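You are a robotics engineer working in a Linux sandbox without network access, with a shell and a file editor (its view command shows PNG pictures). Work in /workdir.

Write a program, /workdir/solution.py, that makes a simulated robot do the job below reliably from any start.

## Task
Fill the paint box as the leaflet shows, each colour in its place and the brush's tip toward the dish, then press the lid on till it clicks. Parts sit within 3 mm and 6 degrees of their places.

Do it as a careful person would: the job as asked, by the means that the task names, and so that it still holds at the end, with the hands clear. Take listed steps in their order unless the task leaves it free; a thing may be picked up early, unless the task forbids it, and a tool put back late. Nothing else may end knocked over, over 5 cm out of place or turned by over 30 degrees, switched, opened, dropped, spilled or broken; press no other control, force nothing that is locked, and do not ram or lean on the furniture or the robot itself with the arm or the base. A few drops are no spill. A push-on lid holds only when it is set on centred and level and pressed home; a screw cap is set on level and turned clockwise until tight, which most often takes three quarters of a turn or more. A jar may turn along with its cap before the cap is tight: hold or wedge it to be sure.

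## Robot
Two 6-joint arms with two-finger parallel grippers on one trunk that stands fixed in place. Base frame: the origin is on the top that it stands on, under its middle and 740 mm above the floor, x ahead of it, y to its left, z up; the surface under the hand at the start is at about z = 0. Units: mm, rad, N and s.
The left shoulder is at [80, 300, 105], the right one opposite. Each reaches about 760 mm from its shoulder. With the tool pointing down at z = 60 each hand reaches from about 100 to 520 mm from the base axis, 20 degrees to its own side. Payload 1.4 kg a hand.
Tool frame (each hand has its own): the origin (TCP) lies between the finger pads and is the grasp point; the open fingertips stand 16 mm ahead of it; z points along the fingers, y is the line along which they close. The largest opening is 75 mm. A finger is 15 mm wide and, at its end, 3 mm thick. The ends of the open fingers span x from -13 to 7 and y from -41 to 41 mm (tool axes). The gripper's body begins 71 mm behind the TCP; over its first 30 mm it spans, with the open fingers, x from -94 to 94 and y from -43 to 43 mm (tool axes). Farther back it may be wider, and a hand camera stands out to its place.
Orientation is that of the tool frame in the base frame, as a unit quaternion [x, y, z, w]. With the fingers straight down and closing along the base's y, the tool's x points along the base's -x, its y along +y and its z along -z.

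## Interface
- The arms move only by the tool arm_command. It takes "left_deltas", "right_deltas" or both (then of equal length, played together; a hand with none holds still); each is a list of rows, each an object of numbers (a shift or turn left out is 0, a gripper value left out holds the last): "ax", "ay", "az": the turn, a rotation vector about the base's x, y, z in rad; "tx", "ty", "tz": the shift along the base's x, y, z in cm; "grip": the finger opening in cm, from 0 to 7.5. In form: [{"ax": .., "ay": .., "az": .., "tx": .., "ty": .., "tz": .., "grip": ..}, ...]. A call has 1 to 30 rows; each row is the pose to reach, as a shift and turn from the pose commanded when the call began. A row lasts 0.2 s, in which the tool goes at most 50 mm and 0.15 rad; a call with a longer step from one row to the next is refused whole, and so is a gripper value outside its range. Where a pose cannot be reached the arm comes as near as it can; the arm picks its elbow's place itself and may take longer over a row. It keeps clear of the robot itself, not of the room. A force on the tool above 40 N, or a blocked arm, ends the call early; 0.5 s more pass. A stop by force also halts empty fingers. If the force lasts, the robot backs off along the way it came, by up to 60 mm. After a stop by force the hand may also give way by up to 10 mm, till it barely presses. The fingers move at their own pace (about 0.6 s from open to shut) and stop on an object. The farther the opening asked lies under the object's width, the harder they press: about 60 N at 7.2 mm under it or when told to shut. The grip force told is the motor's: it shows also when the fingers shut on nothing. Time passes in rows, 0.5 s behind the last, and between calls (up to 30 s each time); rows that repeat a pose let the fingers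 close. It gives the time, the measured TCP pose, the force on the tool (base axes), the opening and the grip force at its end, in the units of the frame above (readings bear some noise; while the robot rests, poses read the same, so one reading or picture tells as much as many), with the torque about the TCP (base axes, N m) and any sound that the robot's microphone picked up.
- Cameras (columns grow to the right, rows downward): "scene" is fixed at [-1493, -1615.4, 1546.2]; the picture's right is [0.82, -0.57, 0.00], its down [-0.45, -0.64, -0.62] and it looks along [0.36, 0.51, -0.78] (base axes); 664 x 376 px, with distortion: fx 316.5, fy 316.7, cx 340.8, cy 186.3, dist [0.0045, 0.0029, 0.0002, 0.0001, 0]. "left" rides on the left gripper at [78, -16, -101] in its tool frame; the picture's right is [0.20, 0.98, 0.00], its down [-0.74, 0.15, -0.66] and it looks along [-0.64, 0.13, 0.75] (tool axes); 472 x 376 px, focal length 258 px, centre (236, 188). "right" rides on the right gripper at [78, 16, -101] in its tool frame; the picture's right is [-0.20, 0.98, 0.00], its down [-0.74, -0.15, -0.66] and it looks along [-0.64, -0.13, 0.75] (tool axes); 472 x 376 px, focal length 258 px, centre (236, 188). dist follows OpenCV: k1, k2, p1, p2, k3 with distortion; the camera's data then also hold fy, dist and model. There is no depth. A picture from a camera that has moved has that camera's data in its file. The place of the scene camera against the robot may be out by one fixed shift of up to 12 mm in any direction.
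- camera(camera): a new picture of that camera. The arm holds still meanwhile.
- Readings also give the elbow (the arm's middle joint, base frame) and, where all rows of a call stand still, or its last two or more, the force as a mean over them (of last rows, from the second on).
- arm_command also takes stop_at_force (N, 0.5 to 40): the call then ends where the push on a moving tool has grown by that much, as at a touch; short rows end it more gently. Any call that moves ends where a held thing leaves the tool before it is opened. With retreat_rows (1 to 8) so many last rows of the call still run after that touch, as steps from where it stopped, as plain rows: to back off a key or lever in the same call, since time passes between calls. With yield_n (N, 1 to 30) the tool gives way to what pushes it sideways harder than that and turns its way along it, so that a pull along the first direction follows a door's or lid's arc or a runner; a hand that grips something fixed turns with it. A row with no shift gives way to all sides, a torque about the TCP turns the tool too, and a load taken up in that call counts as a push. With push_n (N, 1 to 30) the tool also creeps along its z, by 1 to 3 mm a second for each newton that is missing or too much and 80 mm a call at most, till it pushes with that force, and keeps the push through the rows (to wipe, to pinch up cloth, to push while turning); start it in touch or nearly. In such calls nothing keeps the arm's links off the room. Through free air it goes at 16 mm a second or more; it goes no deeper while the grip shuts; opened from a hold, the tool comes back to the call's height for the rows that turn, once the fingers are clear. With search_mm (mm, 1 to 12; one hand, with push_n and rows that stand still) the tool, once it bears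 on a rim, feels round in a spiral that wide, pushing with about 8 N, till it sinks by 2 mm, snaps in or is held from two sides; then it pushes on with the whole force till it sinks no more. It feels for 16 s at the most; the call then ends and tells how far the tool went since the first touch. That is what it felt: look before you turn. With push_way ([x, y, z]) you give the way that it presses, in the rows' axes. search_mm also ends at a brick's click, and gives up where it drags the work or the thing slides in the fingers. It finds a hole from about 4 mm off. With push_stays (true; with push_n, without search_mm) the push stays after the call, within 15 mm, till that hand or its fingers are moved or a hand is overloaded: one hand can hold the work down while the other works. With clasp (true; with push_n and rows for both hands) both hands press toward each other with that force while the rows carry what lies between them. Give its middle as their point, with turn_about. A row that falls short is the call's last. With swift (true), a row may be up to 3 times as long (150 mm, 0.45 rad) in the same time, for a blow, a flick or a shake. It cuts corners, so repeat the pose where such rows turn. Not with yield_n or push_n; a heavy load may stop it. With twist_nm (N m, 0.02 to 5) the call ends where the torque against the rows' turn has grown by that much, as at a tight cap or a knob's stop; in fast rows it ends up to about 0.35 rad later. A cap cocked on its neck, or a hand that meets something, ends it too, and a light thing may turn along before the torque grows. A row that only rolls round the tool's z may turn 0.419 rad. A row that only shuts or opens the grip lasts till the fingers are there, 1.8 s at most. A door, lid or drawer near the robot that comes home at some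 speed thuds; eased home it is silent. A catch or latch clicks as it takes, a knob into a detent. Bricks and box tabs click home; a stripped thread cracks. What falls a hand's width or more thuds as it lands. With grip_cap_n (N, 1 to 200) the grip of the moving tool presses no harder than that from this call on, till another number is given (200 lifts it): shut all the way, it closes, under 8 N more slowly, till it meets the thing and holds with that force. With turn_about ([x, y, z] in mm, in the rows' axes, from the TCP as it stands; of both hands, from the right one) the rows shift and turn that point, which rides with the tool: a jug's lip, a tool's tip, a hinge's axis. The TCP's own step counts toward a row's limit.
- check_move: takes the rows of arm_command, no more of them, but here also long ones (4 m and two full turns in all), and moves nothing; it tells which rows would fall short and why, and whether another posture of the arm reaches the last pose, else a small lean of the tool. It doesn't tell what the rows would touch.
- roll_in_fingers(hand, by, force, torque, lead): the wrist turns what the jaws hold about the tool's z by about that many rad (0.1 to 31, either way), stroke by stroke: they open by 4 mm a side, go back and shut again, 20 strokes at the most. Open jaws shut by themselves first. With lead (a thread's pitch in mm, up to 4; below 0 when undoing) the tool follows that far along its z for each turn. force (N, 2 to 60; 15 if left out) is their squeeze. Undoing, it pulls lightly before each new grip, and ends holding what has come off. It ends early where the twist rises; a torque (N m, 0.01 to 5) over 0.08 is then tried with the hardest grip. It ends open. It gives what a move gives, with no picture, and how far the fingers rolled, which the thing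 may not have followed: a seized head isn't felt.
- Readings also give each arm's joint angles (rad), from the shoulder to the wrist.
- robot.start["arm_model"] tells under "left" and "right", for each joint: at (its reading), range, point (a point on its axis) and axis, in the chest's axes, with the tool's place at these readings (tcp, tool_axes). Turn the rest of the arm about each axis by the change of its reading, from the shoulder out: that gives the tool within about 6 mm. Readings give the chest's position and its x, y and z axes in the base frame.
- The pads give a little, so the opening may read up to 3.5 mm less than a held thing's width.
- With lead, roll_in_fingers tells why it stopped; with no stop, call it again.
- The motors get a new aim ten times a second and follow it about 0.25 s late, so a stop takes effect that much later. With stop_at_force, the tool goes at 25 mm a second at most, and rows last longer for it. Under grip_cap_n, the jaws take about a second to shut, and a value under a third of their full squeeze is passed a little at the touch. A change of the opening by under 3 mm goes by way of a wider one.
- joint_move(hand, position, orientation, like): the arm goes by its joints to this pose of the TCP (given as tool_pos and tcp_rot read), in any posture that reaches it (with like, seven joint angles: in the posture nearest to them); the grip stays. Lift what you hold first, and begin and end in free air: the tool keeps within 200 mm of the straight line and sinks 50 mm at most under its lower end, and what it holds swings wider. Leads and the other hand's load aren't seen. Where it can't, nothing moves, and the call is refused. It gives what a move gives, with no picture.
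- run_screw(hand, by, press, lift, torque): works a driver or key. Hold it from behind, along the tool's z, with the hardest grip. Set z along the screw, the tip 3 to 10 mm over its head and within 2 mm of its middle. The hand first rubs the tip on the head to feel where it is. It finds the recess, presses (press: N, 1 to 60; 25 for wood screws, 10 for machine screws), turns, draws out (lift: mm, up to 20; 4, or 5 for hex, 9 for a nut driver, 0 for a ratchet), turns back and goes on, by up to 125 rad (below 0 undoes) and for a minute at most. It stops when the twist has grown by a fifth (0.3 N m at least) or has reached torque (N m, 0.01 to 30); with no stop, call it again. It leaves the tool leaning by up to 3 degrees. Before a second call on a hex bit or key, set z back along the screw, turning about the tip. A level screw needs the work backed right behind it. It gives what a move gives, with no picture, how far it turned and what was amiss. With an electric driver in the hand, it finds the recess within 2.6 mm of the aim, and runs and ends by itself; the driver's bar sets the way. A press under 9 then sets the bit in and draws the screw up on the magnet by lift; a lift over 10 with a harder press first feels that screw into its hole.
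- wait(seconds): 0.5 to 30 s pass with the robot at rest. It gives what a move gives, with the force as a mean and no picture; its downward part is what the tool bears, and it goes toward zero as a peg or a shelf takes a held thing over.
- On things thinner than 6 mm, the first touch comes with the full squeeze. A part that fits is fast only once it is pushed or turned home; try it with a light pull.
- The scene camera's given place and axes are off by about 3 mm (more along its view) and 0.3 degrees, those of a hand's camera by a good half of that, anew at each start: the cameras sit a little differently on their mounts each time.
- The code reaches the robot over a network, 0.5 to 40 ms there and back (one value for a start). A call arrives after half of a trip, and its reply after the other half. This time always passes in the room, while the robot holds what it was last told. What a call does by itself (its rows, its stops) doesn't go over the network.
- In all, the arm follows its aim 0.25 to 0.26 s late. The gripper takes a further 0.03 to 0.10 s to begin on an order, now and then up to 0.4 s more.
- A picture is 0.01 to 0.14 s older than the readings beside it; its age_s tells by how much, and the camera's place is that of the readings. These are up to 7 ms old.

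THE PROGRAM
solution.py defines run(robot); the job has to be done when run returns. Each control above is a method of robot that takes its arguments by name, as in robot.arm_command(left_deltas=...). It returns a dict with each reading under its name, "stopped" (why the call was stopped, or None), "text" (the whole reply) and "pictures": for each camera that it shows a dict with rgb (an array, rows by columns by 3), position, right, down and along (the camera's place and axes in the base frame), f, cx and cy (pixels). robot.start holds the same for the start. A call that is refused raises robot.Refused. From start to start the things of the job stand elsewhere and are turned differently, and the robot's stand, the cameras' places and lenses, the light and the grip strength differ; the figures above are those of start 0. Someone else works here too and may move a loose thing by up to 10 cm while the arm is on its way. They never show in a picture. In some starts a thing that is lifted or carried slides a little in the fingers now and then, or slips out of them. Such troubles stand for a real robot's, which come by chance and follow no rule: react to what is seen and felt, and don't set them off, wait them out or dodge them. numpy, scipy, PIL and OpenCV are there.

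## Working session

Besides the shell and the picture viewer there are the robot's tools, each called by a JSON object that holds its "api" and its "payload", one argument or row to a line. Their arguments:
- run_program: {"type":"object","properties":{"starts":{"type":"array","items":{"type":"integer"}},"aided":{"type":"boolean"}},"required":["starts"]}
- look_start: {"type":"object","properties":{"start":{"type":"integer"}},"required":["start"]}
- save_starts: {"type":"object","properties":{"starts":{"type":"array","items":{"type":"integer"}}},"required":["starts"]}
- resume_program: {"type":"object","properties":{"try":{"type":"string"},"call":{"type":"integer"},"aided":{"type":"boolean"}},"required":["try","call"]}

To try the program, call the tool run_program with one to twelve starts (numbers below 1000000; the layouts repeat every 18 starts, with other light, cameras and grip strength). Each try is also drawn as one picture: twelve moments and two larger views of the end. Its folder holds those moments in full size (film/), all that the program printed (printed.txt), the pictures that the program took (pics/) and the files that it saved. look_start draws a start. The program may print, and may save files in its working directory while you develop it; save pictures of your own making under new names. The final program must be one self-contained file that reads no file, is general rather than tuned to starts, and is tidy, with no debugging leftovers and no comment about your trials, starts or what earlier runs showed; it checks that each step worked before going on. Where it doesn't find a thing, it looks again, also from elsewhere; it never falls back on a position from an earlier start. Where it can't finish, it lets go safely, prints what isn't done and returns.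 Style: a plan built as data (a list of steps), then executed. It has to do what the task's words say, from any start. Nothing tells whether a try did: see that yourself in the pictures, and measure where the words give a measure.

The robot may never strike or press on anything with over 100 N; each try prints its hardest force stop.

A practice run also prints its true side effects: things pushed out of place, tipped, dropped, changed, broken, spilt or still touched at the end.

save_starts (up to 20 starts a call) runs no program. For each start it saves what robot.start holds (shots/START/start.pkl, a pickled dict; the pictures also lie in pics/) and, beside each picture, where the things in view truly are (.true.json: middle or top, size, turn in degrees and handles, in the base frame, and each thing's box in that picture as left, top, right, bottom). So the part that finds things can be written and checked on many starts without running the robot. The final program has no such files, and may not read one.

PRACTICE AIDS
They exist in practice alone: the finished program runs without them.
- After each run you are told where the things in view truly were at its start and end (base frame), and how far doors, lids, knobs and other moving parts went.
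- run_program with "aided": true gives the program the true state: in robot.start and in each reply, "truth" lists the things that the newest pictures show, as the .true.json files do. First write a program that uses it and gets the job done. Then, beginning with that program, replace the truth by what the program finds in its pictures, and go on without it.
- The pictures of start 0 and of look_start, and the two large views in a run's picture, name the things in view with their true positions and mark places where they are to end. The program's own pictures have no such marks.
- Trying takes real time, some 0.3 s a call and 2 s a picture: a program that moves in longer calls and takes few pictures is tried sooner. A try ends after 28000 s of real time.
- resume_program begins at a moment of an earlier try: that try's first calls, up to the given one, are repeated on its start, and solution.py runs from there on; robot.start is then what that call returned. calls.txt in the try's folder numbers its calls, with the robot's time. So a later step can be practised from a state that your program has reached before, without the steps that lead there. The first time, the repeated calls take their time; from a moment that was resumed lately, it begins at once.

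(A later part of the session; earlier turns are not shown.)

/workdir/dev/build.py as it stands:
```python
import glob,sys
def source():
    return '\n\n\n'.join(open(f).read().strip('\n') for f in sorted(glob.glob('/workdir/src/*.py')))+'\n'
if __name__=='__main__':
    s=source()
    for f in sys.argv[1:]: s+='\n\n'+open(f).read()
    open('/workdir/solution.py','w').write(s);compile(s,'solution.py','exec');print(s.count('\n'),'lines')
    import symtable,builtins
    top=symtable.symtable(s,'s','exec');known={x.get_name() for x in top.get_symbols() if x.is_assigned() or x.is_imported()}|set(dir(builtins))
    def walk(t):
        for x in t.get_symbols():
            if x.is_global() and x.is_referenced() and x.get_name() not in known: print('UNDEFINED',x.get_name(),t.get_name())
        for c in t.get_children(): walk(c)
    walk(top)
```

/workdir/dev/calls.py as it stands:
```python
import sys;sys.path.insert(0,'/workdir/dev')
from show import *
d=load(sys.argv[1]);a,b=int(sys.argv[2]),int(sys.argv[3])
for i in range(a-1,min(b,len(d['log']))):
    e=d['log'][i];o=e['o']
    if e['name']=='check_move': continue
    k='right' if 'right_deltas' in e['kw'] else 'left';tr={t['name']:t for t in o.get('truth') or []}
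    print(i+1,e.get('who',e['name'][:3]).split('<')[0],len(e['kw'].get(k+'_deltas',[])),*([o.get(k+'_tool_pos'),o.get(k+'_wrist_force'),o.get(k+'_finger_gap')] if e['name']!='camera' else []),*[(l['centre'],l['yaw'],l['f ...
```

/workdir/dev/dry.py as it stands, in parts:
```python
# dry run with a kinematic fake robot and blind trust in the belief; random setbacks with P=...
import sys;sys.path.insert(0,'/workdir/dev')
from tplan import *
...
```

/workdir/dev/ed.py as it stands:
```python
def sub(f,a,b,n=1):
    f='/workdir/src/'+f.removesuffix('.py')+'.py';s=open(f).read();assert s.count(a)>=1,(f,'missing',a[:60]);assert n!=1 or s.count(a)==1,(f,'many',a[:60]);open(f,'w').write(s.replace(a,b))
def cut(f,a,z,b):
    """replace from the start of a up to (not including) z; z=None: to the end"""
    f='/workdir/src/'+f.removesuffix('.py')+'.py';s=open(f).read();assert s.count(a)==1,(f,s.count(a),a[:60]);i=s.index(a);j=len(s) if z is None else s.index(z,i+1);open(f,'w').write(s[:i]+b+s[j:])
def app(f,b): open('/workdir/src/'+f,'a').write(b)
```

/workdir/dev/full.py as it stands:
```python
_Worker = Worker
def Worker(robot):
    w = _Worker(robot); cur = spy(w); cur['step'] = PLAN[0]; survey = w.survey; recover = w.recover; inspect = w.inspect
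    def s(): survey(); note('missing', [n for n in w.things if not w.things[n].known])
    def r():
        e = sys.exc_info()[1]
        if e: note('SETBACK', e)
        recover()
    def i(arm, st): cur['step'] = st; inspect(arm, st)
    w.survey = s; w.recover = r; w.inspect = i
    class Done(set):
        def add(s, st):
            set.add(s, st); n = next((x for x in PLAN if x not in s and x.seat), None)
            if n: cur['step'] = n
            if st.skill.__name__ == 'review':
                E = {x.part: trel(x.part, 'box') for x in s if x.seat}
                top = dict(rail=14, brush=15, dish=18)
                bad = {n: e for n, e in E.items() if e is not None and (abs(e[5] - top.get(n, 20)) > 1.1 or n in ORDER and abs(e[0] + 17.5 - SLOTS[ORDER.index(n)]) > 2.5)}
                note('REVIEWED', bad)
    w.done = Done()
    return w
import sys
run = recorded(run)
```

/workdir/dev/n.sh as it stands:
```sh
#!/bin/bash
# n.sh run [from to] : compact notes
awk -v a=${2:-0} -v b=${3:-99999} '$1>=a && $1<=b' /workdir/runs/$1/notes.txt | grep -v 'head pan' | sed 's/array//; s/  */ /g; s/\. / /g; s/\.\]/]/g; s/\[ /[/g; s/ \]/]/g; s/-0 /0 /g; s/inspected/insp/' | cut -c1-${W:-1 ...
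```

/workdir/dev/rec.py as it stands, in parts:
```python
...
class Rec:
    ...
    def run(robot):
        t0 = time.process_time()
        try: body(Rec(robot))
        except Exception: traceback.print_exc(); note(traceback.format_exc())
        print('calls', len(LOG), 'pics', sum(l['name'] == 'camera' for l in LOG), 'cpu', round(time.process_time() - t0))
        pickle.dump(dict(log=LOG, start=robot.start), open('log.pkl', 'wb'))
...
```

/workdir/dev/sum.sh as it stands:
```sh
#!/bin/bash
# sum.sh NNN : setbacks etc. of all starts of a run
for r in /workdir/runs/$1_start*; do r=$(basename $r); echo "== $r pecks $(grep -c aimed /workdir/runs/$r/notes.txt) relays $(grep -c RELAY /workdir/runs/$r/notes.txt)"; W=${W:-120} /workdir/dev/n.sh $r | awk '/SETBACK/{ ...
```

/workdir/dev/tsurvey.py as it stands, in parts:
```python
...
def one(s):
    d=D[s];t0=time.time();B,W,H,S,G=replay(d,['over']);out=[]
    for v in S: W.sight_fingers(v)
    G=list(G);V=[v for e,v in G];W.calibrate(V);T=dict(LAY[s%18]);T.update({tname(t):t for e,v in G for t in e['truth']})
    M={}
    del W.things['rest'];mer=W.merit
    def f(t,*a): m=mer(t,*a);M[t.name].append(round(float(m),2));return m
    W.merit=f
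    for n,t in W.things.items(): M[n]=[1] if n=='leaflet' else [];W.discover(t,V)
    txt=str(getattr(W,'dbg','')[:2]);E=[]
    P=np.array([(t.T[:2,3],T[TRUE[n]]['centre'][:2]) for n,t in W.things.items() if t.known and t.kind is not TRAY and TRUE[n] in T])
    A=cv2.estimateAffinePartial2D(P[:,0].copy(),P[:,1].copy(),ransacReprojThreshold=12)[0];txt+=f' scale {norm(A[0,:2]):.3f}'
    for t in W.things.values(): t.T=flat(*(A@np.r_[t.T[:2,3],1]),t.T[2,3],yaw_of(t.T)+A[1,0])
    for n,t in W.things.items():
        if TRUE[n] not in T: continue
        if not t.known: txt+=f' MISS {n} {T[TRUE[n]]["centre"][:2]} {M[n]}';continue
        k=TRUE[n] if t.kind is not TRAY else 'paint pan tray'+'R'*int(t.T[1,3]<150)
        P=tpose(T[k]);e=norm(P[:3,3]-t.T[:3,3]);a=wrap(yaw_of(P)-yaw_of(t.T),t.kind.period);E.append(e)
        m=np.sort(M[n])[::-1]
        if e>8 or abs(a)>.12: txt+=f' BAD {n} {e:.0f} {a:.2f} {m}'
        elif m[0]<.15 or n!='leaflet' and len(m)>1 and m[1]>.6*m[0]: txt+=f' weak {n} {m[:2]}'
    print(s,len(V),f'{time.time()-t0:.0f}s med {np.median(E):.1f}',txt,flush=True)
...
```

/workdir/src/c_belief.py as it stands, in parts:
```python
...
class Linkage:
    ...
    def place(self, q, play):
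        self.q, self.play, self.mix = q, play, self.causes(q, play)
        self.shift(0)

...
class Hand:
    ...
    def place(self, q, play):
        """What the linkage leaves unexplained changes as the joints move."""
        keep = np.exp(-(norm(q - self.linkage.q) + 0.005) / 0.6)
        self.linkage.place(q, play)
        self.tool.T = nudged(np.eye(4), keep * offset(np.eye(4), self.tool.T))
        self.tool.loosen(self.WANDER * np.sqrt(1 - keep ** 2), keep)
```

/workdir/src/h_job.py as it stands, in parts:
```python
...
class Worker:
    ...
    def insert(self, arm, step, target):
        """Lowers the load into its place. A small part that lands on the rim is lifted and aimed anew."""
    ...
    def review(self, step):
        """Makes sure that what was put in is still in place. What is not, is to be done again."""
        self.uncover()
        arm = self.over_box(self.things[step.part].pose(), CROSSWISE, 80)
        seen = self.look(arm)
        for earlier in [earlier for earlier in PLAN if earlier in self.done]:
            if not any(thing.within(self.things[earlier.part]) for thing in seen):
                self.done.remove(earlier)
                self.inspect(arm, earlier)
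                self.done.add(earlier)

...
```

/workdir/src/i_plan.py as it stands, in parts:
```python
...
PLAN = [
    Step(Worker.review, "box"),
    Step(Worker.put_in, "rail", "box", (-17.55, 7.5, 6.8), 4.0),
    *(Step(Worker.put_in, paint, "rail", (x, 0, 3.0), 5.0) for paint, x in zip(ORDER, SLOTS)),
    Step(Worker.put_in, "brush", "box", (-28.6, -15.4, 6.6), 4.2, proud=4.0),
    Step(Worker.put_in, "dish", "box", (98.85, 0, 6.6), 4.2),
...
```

```bash
cd /workdir && python3 - <<'EOF'
import sys;sys.path.insert(0,'/workdir/dev')
from ed import *
sub('h_job','[earlier for earlier in PLAN if earlier in self.done]','[earlier for earlier in PLAN if earlier in self.done and earlier.holder]')
sub('h_job','"""Makes sure that what was put in is still in place. What is not, is to be done again."""','"""Takes a close look at the box. What was put in but is no longer in place is to be done again."""')
EOF
python3 dev/build.py dev/rec.py dev/full.py; cat > /tmp/m.py <<'EOF'
import subprocess,resource,sys
subprocess.run(sys.argv[1:]);print('peak MB',resource.getrusage(resource.RUSAGE_CHILDREN).ru_maxrss//1024)
EOF
python3 /tmp/m.py python3 dev/tsurvey.py | cut -c1-150; python3 dev/dry.py 0 2 | tail -8
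```

```text
2000 lines
peak MB 625
The paint box is filled and its lid has clicked shut.
2 289 calls 23 s
The paint box is filled and its lid has clicked shut.
0 293 calls 26 smultiprocessing.pool.RemoteTraceback: 
"""
Traceback (most recent call last):
  File "/workdir/dev/tsurvey.py", line 12, in one
    for n,t in W.things.items(): M[n]=[1] if n=='leaflet' else [];W.discover(t,V)
                                                                  ~~~~~~~~~~^^^^^
  File "/tmp/sol_32475.py", line 930, in discover
    self.lay(thing, *places[np.argmax(merits)], askew)
    ~~~~~~~~^^^^^^^^^^^^^^^^^^^^^^^^^^^^^^^^^^^^^^^^^^
  File "/tmp/sol_32475.py", line 697, in lay
    z, rest = self.floor(thing, (x, y, 0)), self.things["rest"]
                                            ~~~~~~~~~~~^^^^^^^^
KeyError: 'rest'
"""

The above exception was the direct cause of the following exception:

Traceback (most recent call last):
  File "/workdir/dev/tsurvey.py", line 26, in <module>
    pmap(one,[int(a) for a in sys.argv[1:]] or list(D))
    ~~~~^^^^^^^^^^^^^^^^^^^^^^^^^^^^^^^^^^^^^^^^^^^^^^^
  File "/workdir/dev/lib.py", line 29, in pmap
    with mp.get_context('fork').Pool(2) as p: return p.map(f,xs,1)
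                                                     ~~~~~^^^^^^^^
KeyError: 'rest'
```

```bash
cd /workdir && sed -i "s/    del W.things\['rest'\];mer=W.merit/    mer=W.merit/; s/else \[\];W.discover(t,V)/else [];n=='rest' or W.discover(t,V)\n    del W.things['rest']/" dev/tsurvey.py; python3 /tmp/m.py python3 dev/tsurvey.py 2>&1 | cut -c1-150 | tail -22
```

```text
1 9 10s med 1.2  scale 0.999 BAD leaflet 8 0.02 [1]
0 9 11s med 1.2  scale 1.001 BAD leaflet 9 0.01 [1] MISS yellow [135.0, 308.0] []
2 16 13s med 1.0  scale 0.997 BAD leaflet 9 0.04 [1]
3 16 14s med 0.9  scale 0.995 MISS grey [276.0, 390.0] [0.0]
4 16 15s med 1.0  scale 0.995 weak one tray [1.75 1.1 ]
5 16 15s med 1.0  scale 0.995 BAD leaflet 9 -0.01 [1]
7 16 14s med 1.2  scale 0.999
8 16 15s med 0.7  scale 0.995
9 16 15s med 0.6  scale 0.996 BAD leaflet 14 -0.02 [1]
10 16 16s med 0.8  scale 0.999 BAD brown 67 0.25 [0.15]
11 16 14s med 0.9  scale 0.998
12 16 14s med 1.1  scale 0.996 BAD leaflet 9 -0.02 [1] weak green [2.59 2.52]
13 16 15s med 1.1  scale 0.999 BAD leaflet 9 0.03 [1]
14 16 15s med 1.4  scale 1.003 weak one tray [1.2 1.1]
15 16 15s med 0.6  scale 0.996
16 16 17s med 0.8  scale 0.998 weak one tray [1.25 1.2 ]
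17 16 19s med 1.4  scale 1.001 BAD leaflet 10 -0.01 [1]
18 16 18s med 1.1  scale 0.999 MISS yellow [135.0, 308.0] []
19 16 17s med 0.9  scale 0.995
peak MB 628
```

{"api": "run_program", "payload": {
  "starts": [36,37,43,48,49,51,52,53],
  "aided": true
}}

```text
start 36: the program ran to its end; ended at 1179 s after 1015 calls; force stops 0; side effects: none; picture: runs/025_start36/film.png
truly, at the start (base frame, mm): paint box middle [194.0, 157.0, 5.0], turned 171.0 degrees; pan rail middle [373.0, 118.0, 4.0], turned -79.0 degrees; teal paint pan middle [375.0, 545.0, 6.0], turned -7.0 degrees; brown paint pan middle [404.0, -136.0, 6.0], turned -139.0 degrees; black paint pan middle [565.0, 306.0, 6.0], turned -53.0 degrees; mixing dish middle [433.0, -52.0, 6.0], turned -105.0 degrees; paint brush middle [423.0, 347.0, 13.0], turned -84.0 degrees; paint box lid middle [455.0, 120.0, 10.0], turned -87.0 degrees; grey paint pan middle [326.0, 340.0, 10.0], turned -83.0 degrees; brush rest middle [421.0, 369.0, 6.0], turned -84.0 degrees; paint pan tray middle [299.0, 390.0, 6.0], turned -90.0 degrees; paint pan tray middle [200.0, -96.0, 6.0], turned -90.0 degrees; paint box leaflet middle [607.0, 33.0, 133.0], turned -91.0 degrees
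truly, at the end (base frame, mm): paint box lid middle [188.0, 142.0, 15.0], turned -1.0 degrees; paint pan tray middle [299.0, 390.0, 6.0], turned -90.0 degrees; grey paint pan middle [326.0, 340.0, 10.0], turned -83.0 degrees; brush rest middle [421.0, 369.0, 6.0], turned -84.0 degrees; paint pan tray middle [196.0, -99.0, 6.0], turned -90.0 degrees
The paint box is filled and its lid has clicked shut.
calls 1015 pics 201 cpu 76

start 37: the program ran to its end; ended at 1179 s after 1011 calls; force stops 0; side effects: none; picture: runs/025_start37/film.png
truly, at the start (base frame, mm): paint box middle [262.0, 144.0, 5.0], turned -83.0 degrees; pan rail middle [372.0, 140.0, 4.0], turned -89.0 degrees; red paint pan middle [324.0, 376.0, 10.0], turned 173.0 degrees; blue paint pan middle [411.0, 316.0, 6.0], turned 104.0 degrees; teal paint pan middle [383.0, 273.0, 6.0], turned -64.0 degrees; brown paint pan middle [432.0, 133.0, 6.0], turned -34.0 degrees; black paint pan middle [463.0, 510.0, 6.0], turned 86.0 degrees; paint brush middle [472.0, 362.0, 13.0], turned -89.0 degrees; paint box lid middle [497.0, 99.0, 10.0], turned -87.0 degrees; brush rest middle [472.0, 384.0, 6.0], turned -89.0 degrees; paint pan tray middle [277.0, 378.0, 6.0], turned -90.0 degrees; paint pan tray middle [299.0, -100.0, 6.0], turned -90.0 degrees; paint box leaflet middle [643.0, 145.0, 133.0], turned -90.0 degrees
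truly, at the end (base frame, mm): paint box lid middle [266.0, 150.0, 15.0], turned -84.0 degrees; paint pan tray middle [277.0, 378.0, 6.0], turned -90.0 degrees; paint pan tray middle [299.0, -100.0, 6.0], turned -90.0 degrees
The paint box is filled and its lid has clicked shut.
calls 1011 pics 189 cpu 58

start 43: the program ran to its end; ended at 1271 s after 1094 calls; force stops 0; side effects: none; picture: runs/025_start43/film.png
truly, at the start (base frame, mm): paint box middle [192.0, 187.0, 5.0], turned -177.0 degrees; pan rail middle [396.0, 153.0, 4.0], turned -94.0 degrees; yellow paint pan middle [345.0, 235.0, 6.0], turned 179.0 degrees; blue paint pan middle [325.0, 418.0, 6.0], turned -2.0 degrees; teal paint pan middle [589.0, 383.0, 6.0], turned -135.0 degrees; green paint pan middle [462.0, -100.0, 6.0], turned -53.0 degrees; mixing dish middle [425.0, -195.0, 6.0], turned -177.0 degrees; paint brush middle [422.0, 407.0, 13.0], turned -89.0 degrees; paint box lid middle [461.0, 119.0, 10.0], turned -91.0 degrees; brush rest middle [421.0, 429.0, 6.0], turned -89.0 degrees; paint pan tray middle [244.0, 413.0, 6.0], turned -82.0 degrees; paint pan tray middle [299.0, -100.0, 6.0], turned -90.0 degrees; paint box leaflet middle [622.0, 111.0, 133.0], turned -85.0 degrees
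truly, at the end (base frame, mm): paint box middle [189.0, 158.0, 5.0], turned -169.0 degrees; paint box lid middle [189.0, 158.0, 15.0], turned 11.0 degrees; paint pan tray middle [244.0, 413.0, 6.0], turned -82.0 degrees; paint pan tray middle [299.0, -100.0, 6.0], turned -90.0 degrees
The paint box is filled and its lid has clicked shut.
calls 1094 pics 198 cpu 74

start 48: the program ran to its end; ended at 1435 s after 1311 calls; force stops 0; side effects: none; picture: runs/025_start48/film.png
truly, at the start (base frame, mm): paint box middle [244.0, 245.0, 5.0], turned -90.0 degrees; pan rail middle [348.0, 259.0, 4.0], turned -98.0 degrees; black paint pan middle [333.0, 440.0, 6.0], turned 105.0 degrees; paint brush middle [435.0, 451.0, 13.0], turned -83.0 degrees; paint box lid middle [425.0, 216.0, 10.0], turned -90.0 degrees; paint box leaflet middle [589.0, 237.0, 133.0], turned -90.0 degrees; brush rest middle [433.0, 473.0, 6.0], turned -83.0 degrees; paint pan tray middle [249.0, 490.0, 6.0], turned -90.0 degrees; paint pan tray middle [249.0, 0.0, 6.0], turned -90.0 degrees
truly, at the end (base frame, mm): paint box middle [244.0, 245.0, 5.0], turned -90.0 degrees; paint box lid middle [244.0, 245.0, 15.0], turned 90.0 degrees; grey paint pan middle [276.0, 440.0, 10.0], turned -83.0 degrees; paint pan tray middle [249.0, 490.0, 6.0], turned -90.0 degrees; brush rest middle [432.0, 472.0, 6.0], turned -83.0 degrees; paint pan tray middle [248.0, 4.0, 6.0], turned -90.0 degrees; paint box leaflet middle [589.0, 237.0, 133.0], turned -90.0 degrees
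The paint box is filled and its lid has clicked shut.
calls 1311 pics 227 cpu 99

start 49: the program ran to its end; ended at 1108 s after 976 calls; force stops 0; side effects: none; picture: runs/025_start49/film.png
truly, at the start (base frame, mm): paint box middle [254.0, 160.0, 5.0], turned -75.0 degrees; pan rail middle [379.0, 160.0, 4.0], turned -90.0 degrees; red paint pan middle [381.0, 429.0, 6.0], turned 39.0 degrees; blue paint pan middle [376.0, 389.0, 6.0], turned -179.0 degrees; black paint pan middle [479.0, 365.0, 6.0], turned -56.0 degrees; mixing dish middle [556.0, -85.0, 6.0], turned 85.0 degrees; paint brush middle [427.0, 382.0, 13.0], turned -98.0 degrees; paint box lid middle [459.0, 145.0, 10.0], turned -90.0 degrees; grey paint pan middle [326.0, 340.0, 10.0], turned -83.0 degrees; brush rest middle [430.0, 404.0, 6.0], turned -98.0 degrees; paint pan tray middle [299.0, 390.0, 6.0], turned -90.0 degrees; paint box leaflet middle [607.0, 188.0, 133.0], turned -89.0 degrees; paint pan tray middle [338.0, -104.0, 6.0], turned -107.0 degrees
truly, at the end (base frame, mm): paint box middle [274.0, 175.0, 5.0], turned -72.0 degrees; paint box lid middle [274.0, 175.0, 15.0], turned -72.0 degrees; paint pan tray middle [298.0, 390.0, 6.0], turned -90.0 degrees; grey paint pan middle [326.0, 340.0, 10.0], turned -83.0 degrees; brush rest middle [430.0, 404.0, 6.0], turned -97.0 degrees; paint pan tray middle [338.0, -104.0, 6.0], turned -107.0 degrees
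The paint box is filled and its lid has clicked shut.
calls 976 pics 206 cpu 64

start 51: the program ran to its end; ended at 1377 s after 1170 calls; force stops 0; side effects: none; picture: runs/025_start51/film.png
truly, at the start (base frame, mm): paint box middle [310.0, 226.0, 5.0], turned -88.0 degrees; pan rail middle [379.0, 260.0, 4.0], turned -90.0 degrees; blue paint pan middle [406.0, 350.0, 6.0], turned 160.0 degrees; teal paint pan middle [424.0, 523.0, 6.0], turned 173.0 degrees; mixing dish middle [462.0, -57.0, 6.0], turned 157.0 degrees; paint brush middle [473.0, 410.0, 13.0], turned -82.0 degrees; paint box lid middle [450.0, 185.0, 10.0], turned -97.0 degrees; brush rest middle [470.0, 432.0, 6.0], turned -82.0 degrees; paint box leaflet middle [617.0, 198.0, 133.0], turned -89.0 degrees; paint pan tray middle [187.0, 499.0, 6.0], turned -75.0 degrees; paint pan tray middle [272.0, -26.0, 6.0], turned -71.0 degrees
truly, at the end (base frame, mm): paint box middle [306.0, 229.0, 5.0], turned -88.0 degrees; paint box lid middle [306.0, 229.0, 15.0], turned 92.0 degrees; paint pan tray middle [187.0, 494.0, 6.0], turned -73.0 degrees; brush rest middle [470.0, 432.0, 6.0], turned -82.0 degrees; paint pan tray middle [272.0, -26.0, 6.0], turned -71.0 degrees
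The paint box is filled and its lid has clicked shut.
calls 1170 pics 202 cpu 65

start 52: the program ran to its end; ended at 1103 s after 917 calls; force stops 0; side effects: none; picture: runs/025_start52/film.png
truly, at the start (base frame, mm): paint box middle [307.0, 52.0, 5.0], turned -87.0 degrees; pan rail middle [379.0, 60.0, 4.0], turned -90.0 degrees; orange paint pan middle [493.0, -185.0, 6.0], turned -21.0 degrees; purple paint pan middle [443.0, -118.0, 6.0], turned -63.0 degrees; blue paint pan middle [420.0, 410.0, 6.0], turned -71.0 degrees; green paint pan middle [432.0, -199.0, 6.0], turned 36.0 degrees; black paint pan middle [386.0, 228.0, 6.0], turned -154.0 degrees; mixing dish middle [141.0, -28.0, 6.0], turned -137.0 degrees; paint brush middle [457.0, 259.0, 13.0], turned -122.0 degrees; paint box lid middle [436.0, 50.0, 10.0], turned -90.0 degrees; brush rest middle [468.0, 278.0, 6.0], turned -122.0 degrees; paint pan tray middle [299.0, 290.0, 6.0], turned -90.0 degrees; paint pan tray middle [299.0, -200.0, 6.0], turned -90.0 degrees; paint box leaflet middle [637.0, 25.0, 133.0], turned -90.0 degrees
truly, at the end (base frame, mm): paint box middle [306.0, 53.0, 5.0], turned -86.0 degrees; paint box lid middle [306.0, 53.0, 15.0], turned -86.0 degrees; paint pan tray middle [299.0, 290.0, 6.0], turned -90.0 degrees; paint pan tray middle [299.0, -200.0, 6.0], turned -90.0 degrees; brush rest middle [468.0, 278.0, 6.0], turned -122.0 degrees
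The paint box is filled and its lid has clicked shut.
calls 917 pics 171 cpu 54

start 53: the program ran to its end; ended at 542 s after 495 calls; force stops 0; side effects: none; picture: runs/025_start53/film.png
truly, at the start (base frame, mm): paint box middle [294.0, 145.0, 5.0], turned -90.0 degrees; pan rail middle [363.0, 136.0, 4.0], turned -91.0 degrees; blue paint pan middle [398.0, 272.0, 6.0], turned -155.0 degrees; teal paint pan middle [512.0, 154.0, 6.0], turned -99.0 degrees; green paint pan middle [436.0, -116.0, 6.0], turned 75.0 degrees; paint brush middle [442.0, 380.0, 13.0], turned -102.0 degrees; paint box lid middle [459.0, 145.0, 10.0], turned -90.0 degrees; grey paint pan middle [326.0, 340.0, 10.0], turned -83.0 degrees; brush rest middle [446.0, 401.0, 6.0], turned -102.0 degrees; paint pan tray middle [299.0, 390.0, 6.0], turned -90.0 degrees; paint pan tray middle [294.0, -129.0, 6.0], turned -86.0 degrees; paint box leaflet middle [637.0, 114.0, 133.0], turned -91.0 degrees
truly, at the end (base frame, mm): paint box middle [293.0, 147.0, 5.0], turned -90.0 degrees; pan rail middle [301.0, 165.0, 10.0], turned -90.0 degrees; yellow paint pan middle [300.0, 250.0, 15.0], turned -90.0 degrees; orange paint pan middle [300.0, 231.0, 15.0], turned -90.0 degrees; red paint pan middle [300.0, 213.0, 15.0], turned -90.0 degrees; pink paint pan middle [300.0, 194.0, 15.0], turned -90.0 degrees; purple paint pan middle [301.0, 175.0, 17.0], turned -88.0 degrees; blue paint pan middle [398.0, 272.0, 6.0], turned -155.0 degrees; black paint pan middle [540.0, 430.0, 6.0], turned -110.0 degrees; paint brush middle [442.0, 380.0, 13.0], turned -102.0 degrees; paint box lid middle [459.0, 145.0, 10.0], turned -90.0 degrees; paint pan tray middle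 [299.0, 390.0, 6.0], turned -90.0 degrees; grey paint pan middle [326.0, 340.0, 10.0], turned -83.0 degrees; brush rest middle [446.0, 401.0, 6.0], turned -102.0 degrees; paint pan tray middle [294.0, -129.0, 6.0], turned -86.0 degrees
Stopped, as the purple does not lie flat in its place. Not done: put in purple, put in blue, put in teal, put in green, put in brown, put in black, put in brush, put in dish, review box, put in lid, press home lid.
calls 495 pics 110 cpu 45
```

```bash
cd /workdir; dev/sum.sh 025 | grep -v -E "heard: snap|^[0-9][0-9] REVIEWED|missing" | awk '/== 025_start53/{exit} {print}'; dev/n.sh 025_start53 355 430
```

```text
== 025_start36 pecks 23 relays 3
127 search yellow True [130 307 -0] [135.0, 308.0, 6.0]
146 ! left hand came down on something
158 ! yellow gone
165 search yellow True [130 306 0] [135.0, 308.0, 6.0]
719 down BR- [1.3 -1.6 7 2 5.2 0.1] F 12.1 [67.2 10.6 13 0 6 26]
719 ! black does not go into its place
950 REVIEWED {}
== 025_start37 pecks 21 relays 0
114 ! yellow gone
124 search yellow True [194 491 -0] [198.0, 487.0, 6.0]
725 down B-B [-4.8 5.4 7.1 -1.8 2.8 -0.2] F 11.8 [-34 -10.1 9 0 2 24]
725 ! brush does not go into its place
949 REVIEWED {}
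== 025_start43 pecks 18 relays 2
118 insp BRR (3.4, ([-1.8, 0.4, 1.6, 0.2, 1.1, -0])) [-18.6 8 6 0 1 18]
118 ! rail notflat
176 search yellow True [343 230 -0] [345.0, 235.0, 6.0]
303 ! red gone
535 ! teal gone
543 search teal True [588 377 -0] [589.0, 383.0, 6.0]
1006 REVIEWED {}
== 025_start48 pecks 22 relays 6
754 down B-B [0 1.6 5.3 -2.1 -0.5 -0.2] F 12.8 [-30 -14 9 0 2 18]
754 ! brush does not go into its place
930 REVIEWED {}
983 insp B-L (inf, ([0.5, 1.8, 4.1, -6.1, 0.4, -0.4])) [3 3 5 -1 6 36]
983 ! lid notflat
1033 REPLY stopped in row 11 (left hand): the held thing left the tool; the commanded pose is now the measured one ['sto
1033 ! left arm was stopped on its way
1044 search lid True [309 248 8] [313.0, 262.0, 20.0]
1191 SETBACK no arm reaches the lid
1192 REPLY None ['left hand out of reach, approached as far as the arm can: row 1 (row 1: joint 4, 6 at its end (1 is at
1224 REVIEWED {}
== 025_start49 pecks 24 relays 2
131 insp BRR (3.8, ([1.6, 0.2, 1.8, 0.3, -1.1, 0.2])) [-16.6 7.6 6 0 1 18]
131 ! rail notflat
148 REPLY stopped in row 11 (left hand): the held thing left the tool; the commanded pose is now the measured one ['stop
148 ! left arm was stopped on its way
154 search rail True [245 183 9] [257.0, 177.0, 12.0]
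914 REVIEWED {}
== 025_start51 pecks 20 relays 2
587 ! black is not between the fingers
596 !re is too little room beside the black
624 ! black is not between the fingers
648 ! left hand came down on something
669 ! left hand came down on something
703 ! black is not between the fingers
730 ! black is not between the fingers
759 ! black is not between the fingers
1095 REVIEWED {}
== 025_start52 pecks 17 relays 0
846 REVIEWED {}
363 SETBACK the right arm does not reach there
372 SETBACK the right arm does not reach there
381 SETBACK the right arm does not reach there
390 SETBACK the right arm does not reach there
399 SETBACK the right arm does not reach there
406 SETBACK the purple has slid in the fingers
421 aside [159 -3 0]
426 pick purple left direct cost 0.0 grasp 0.0 19 35.0 [159 -3 0]
```

```bash
cd /workdir && dev/n.sh 025_start53 290 330; dev/n.sh 025_start53 426 500; python3 dev/calls.py 025_start53 305 330 purple | cut -c1-150; echo; dev/n.sh 025_start51 570 800 | grep -v SETB
```

```text
293 pick purple right direct cost 2.3 grasp 1.5 19 35.0 [451 -60 -0]
318 SETBACK the right arm does not reach there
327 SETBACK the right arm does not reach there
426 pick purple left direct cost 0.0 grasp 0.0 19 35.0 [159 -3 0]
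450 aimed BR- [2 -0.3 7.8 0.6 -0.4 0.6]
452 down BR- [2.7 0.7 3.5 1.5 -1.1 0.6] F 6.6 [-30 7 13 1 1 24]
465 aimed BR- [3 -0.1 6.4 0.9 -1 0.7]
467 down BR- [2.8 0.4 3.7 1.3 -1.4 0.6] F 6.1 [-30 7 13 1 1 24]
473 aimed BR- [1.4 0.1 7.3 0.7 -0.6 0.7]
475 down BR- [2.4 1.1 3.6 1.4 -1.1 0.7] F 6.7 [-30 7 13 1 1 24]
479 aimed BR- [2.3 0.1 6.8 0.7 -0.9 0.7]
481 down BR- [2.7 1.1 3.6 1.3 -1.3 0.7] F 5.0 [-31 7 13 1 1 24]
489 insp BRP (6.1, ([-0.7, -0.5, 4.3, -1.3, 11.6, 0.9])) [-28 8 9 2 20 25]
305 nudge 4 [463.7, -44.8, 26.3] [3.1, 0.4, -0.1] 34.9 ([464.0, -48.0, 6.0], -118.0, [0.0, 11.0], 0)
306 nudge 4 [464.8, -44.1, 29.7] [2.3, 0.9, 0.1] 34.9 ([464.0, -48.0, 6.0], -118.0, [0.0, 11.0], 0)
307 nudge 4 [463.8, -43.3, 27.7] [-1.2, -0.4, -1.0] 34.9 ([464.0, -48.0, 6.0], -118.0, [0.0, 11.0], 0)
308 nudge 4 [464.3, -44.0, 27.6] [-0.4, -0.2, 0.9] 34.9 ([464.0, -48.0, 6.0], -118.0, [0.0, 11.0], 0)
309 nudge 4 [464.3, -44.1, 27.4] [-0.3, 0.2, 0.9] 34.9 ([464.0, -48.0, 6.0], -118.0, [0.0, 11.0], 0)
310 nudge 4 [464.2, -44.1, 28.0] [0.9, 0.0, 0.5] 34.9 ([464.0, -48.0, 6.0], -118.0, [0.0, 11.0], 0)
311 snap 0 ([464.0, -48.0, 6.0], -118.0, [0.0, 11.0], 0)
312 grip 3 [463.4, -44.0, 28.3] [-0.3, -0.1, -0.2] 18.0 ([465.0, -49.0, 6.0], -119.0, [0.0, 11.0], 1)
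313 move 11 [461.9, -45.3, 69.5] [-1.3, -0.7, -1.3] 17.9 ([463.0, -50.0, 46.0], -119.0, [40.0, 52.0], 1)
315 move 13 [288.2, 181.6, 82.7] [0.7, 0.3, 0.5] 17.9 ([293.0, 170.0, 54.0], -90.0, [48.0, 60.0], 4)
316 snap 0 ([293.0, 170.0, 54.0], -90.0, [48.0, 60.0], 4)
317 move 5 [297.3, 180.7, 61.7] [1.7, 4.8, -0.7] 17.9 ([301.0, 170.0, 32.0], -91.0, [26.0, 38.0], 3)
318 snap 0 ([301.0, 170.0, 32.0], -91.0, [26.0, 38.0], 3)
319 recover 3 [188.2, 387.1, 143.4] [0.4, -0.3, -0.3] 29.2 ([301.0, 171.0, 32.0], -91.0, [26.0, 38.0], 3)
320 recover 3 [295.8, 178.7, 54.8] [2.5, 4.2, 0.0] 17.9 ([300.0, 168.0, 26.0], -91.0, [20.0, 32.0], 2)
321 move 10 [295.1, 176.4, 83.3] [1.5, 4.1, 1.5] 17.9 ([299.0, 167.0, 54.0], -91.0, [47.0, 60.0], 5)
324 move 4 [293.7, 179.7, 88.2] [0.4, 0.6, -0.6] 17.9 ([300.0, 169.0, 58.0], -90.0, [52.0, 65.0], 6)
325 snap 0 ([300.0, 169.0, 58.0], -90.0, [52.0, 65.0], 6)
326 move 5 [296.4, 181.5, 58.8] [-2.2, -5.4, -0.5] 17.9 ([300.0, 171.0, 31.0], -90.0, [24.0, 37.0], 4)
327 snap 0 ([300.0, 171.0, 31.0], -90.0, [24.0, 37.0], 4)
328 recover 3 [188.2, 387.1, 143.5] [0.7, 0.1, 0.4] 29.2 ([301.0, 171.0, 31.0], -90.0, [24.0, 37.0], 4)
329 recover 3 [296.5, 182.0, 61.1] [0.0, -1.5, -0.2] 17.9 ([301.0, 172.0, 33.0], -90.0, [26.0, 39.0], 4)
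330 move 8 [295.6, 181.4, 78.7] [-2.5, -2.2, -0.2] 17.9 ([300.0, 170.0, 50.0], -90.0, [44.0, 56.0], 4)

593 pick black left RELAY cost 0.2 grasp 0.0 16 32.0 [185 601 -0]
603 pick black left direct cost 0.8 grasp 0.7 19 35.0 [186 596 -0]
632 pick black left direct cost 0.9 grasp 0.7 19 35.0 [187 593 1]
656 pick black left direct cost 1.7 grasp 0.0 19 35.0 [187 592 2]
677 pick black left direct cost 2.6 grasp 1.5 19 35.0 [186 592 2]
711 pick black left direct cost 2.9 grasp 1.5 19 35.0 [186 592 2]
738 pick black left direct cost 3.9 grasp 0.7 19 35.0 [187 592 2]
765 pick black left RELAY cost 0.8 grasp 0.7 16 32.0 [186 594 2]
793 aside [317 398 -0]
798 pick black left direct cost 0.0 grasp 0.0 19 35.0 [317 398 -0]
```

```bash
cd /workdir && python3 dev/calls.py 025_start51 576 590 black | cut -c1-150; python3 dev/calls.py 025_start51 618 625 black | cut -c1-150;  FULL=1 python3 dev/show.py 025_start51 580 586 623 648 702 729 758 790 | cut -c1-100
```

```text
576 nudge 4 [178.7, 599.1, 28.7] [-1.1, -0.9, 6.3] 35.0 ([177.0, 600.0, 6.0], -166.0, [0.0, 11.0], 0)
577 nudge 4 [178.6, 598.9, 28.7] [0.0, -1.2, 7.6] 34.8 ([177.0, 600.0, 6.0], -166.0, [0.0, 11.0], 0)
578 nudge 4 [178.6, 599.0, 28.6] [-0.7, -1.8, 6.6] 35.2 ([177.0, 600.0, 6.0], -166.0, [0.0, 11.0], 0)
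579 nudge 4 [178.5, 598.9, 28.7] [-0.7, -0.9, 7.2] 35.2 ([177.0, 600.0, 6.0], -166.0, [0.0, 11.0], 0)
580 nudge 4 [178.5, 598.8, 28.8] [0.3, -1.0, 6.2] 35.2 ([177.0, 600.0, 6.0], -166.0, [0.0, 11.0], 0)
581 nudge 4 [178.2, 598.7, 28.7] [-1.2, -2.2, 7.1] 34.9 ([177.0, 600.0, 6.0], -166.0, [0.0, 11.0], 0)
582 nudge 4 [178.2, 598.8, 28.6] [-0.8, -0.6, 7.2] 34.9 ([177.0, 600.0, 6.0], -166.0, [0.0, 11.0], 0)
583 nudge 4 [178.3, 598.8, 28.6] [-1.0, -1.1, 6.9] 34.9 ([177.0, 600.0, 6.0], -166.0, [0.0, 11.0], 0)
584 nudge 4 [178.4, 598.8, 28.6] [-0.8, -1.3, 7.6] 35.1 ([177.0, 600.0, 6.0], -166.0, [0.0, 11.0], 0)
585 snap 0 ([177.0, 600.0, 6.0], -166.0, [0.0, 11.0], 0)
586 grip 3 [177.6, 596.6, 28.9] [-0.5, -1.2, 6.9] 13.6 ([178.0, 596.0, 5.0], -166.0, [0.0, 11.0], 0)
587 grip 3 [177.0, 599.3, 28.5] [-0.2, -0.7, 6.6] 34.7 ([180.0, 590.0, 5.0], -166.0, [0.0, 11.0], 0)
588 recover 3 [176.9, 599.6, 29.3] [1.2, 1.6, 4.4] 34.7 ([179.0, 590.0, 5.0], -166.0, [0.0, 11.0], 0)
589 move 11 [176.0, 598.2, 70.0] [0.1, 0.7, -1.6] 34.7 ([180.0, 590.0, 6.0], -166.0, [0.0, 11.0], 0)
590 recover 3 [185.9, -385.2, 142.3] [-0.9, 0.2, -0.1] 0.0 ([180.0, 590.0, 6.0], -166.0, [0.0, 11.0], 0)
618 nudge 4 [183.1, 587.8, 23.8] [-1.2, -0.7, 3.1] 34.9 ([180.0, 590.0, 6.0], -166.0, [0.0, 11.0], 0)
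619 nudge 4 [183.2, 587.9, 23.7] [-1.1, -0.6, 4.8] 34.9 ([180.0, 590.0, 6.0], -166.0, [0.0, 11.0], 0)
620 nudge 4 [183.0, 587.5, 23.7] [-1.5, -0.7, 5.3] 34.9 ([180.0, 590.0, 6.0], -166.0, [0.0, 11.0], 0)
621 nudge 4 [183.1, 587.6, 23.6] [-1.0, -0.9, 5.8] 34.9 ([180.0, 590.0, 6.0], -166.0, [0.0, 11.0], 0)
622 snap 0 ([180.0, 590.0, 6.0], -166.0, [0.0, 11.0], 0)
623 grip 3 [182.4, 586.2, 23.5] [-1.0, -1.2, 6.0] 21.8 ([179.0, 590.0, 6.0], -166.0, [0.0, 11.0], 1)
624 grip 3 [181.7, 586.0, 23.5] [-1.3, -2.1, 4.1] 34.4 ([178.0, 590.0, 6.0], -165.0, [0.0, 11.0], 0)
625 recover 3 [182.0, 585.6, 24.0] [0.7, -0.3, 4.9] 34.4 ([178.0, 590.0, 6.0], -165.0, [0.0, 11.0], 0)
```

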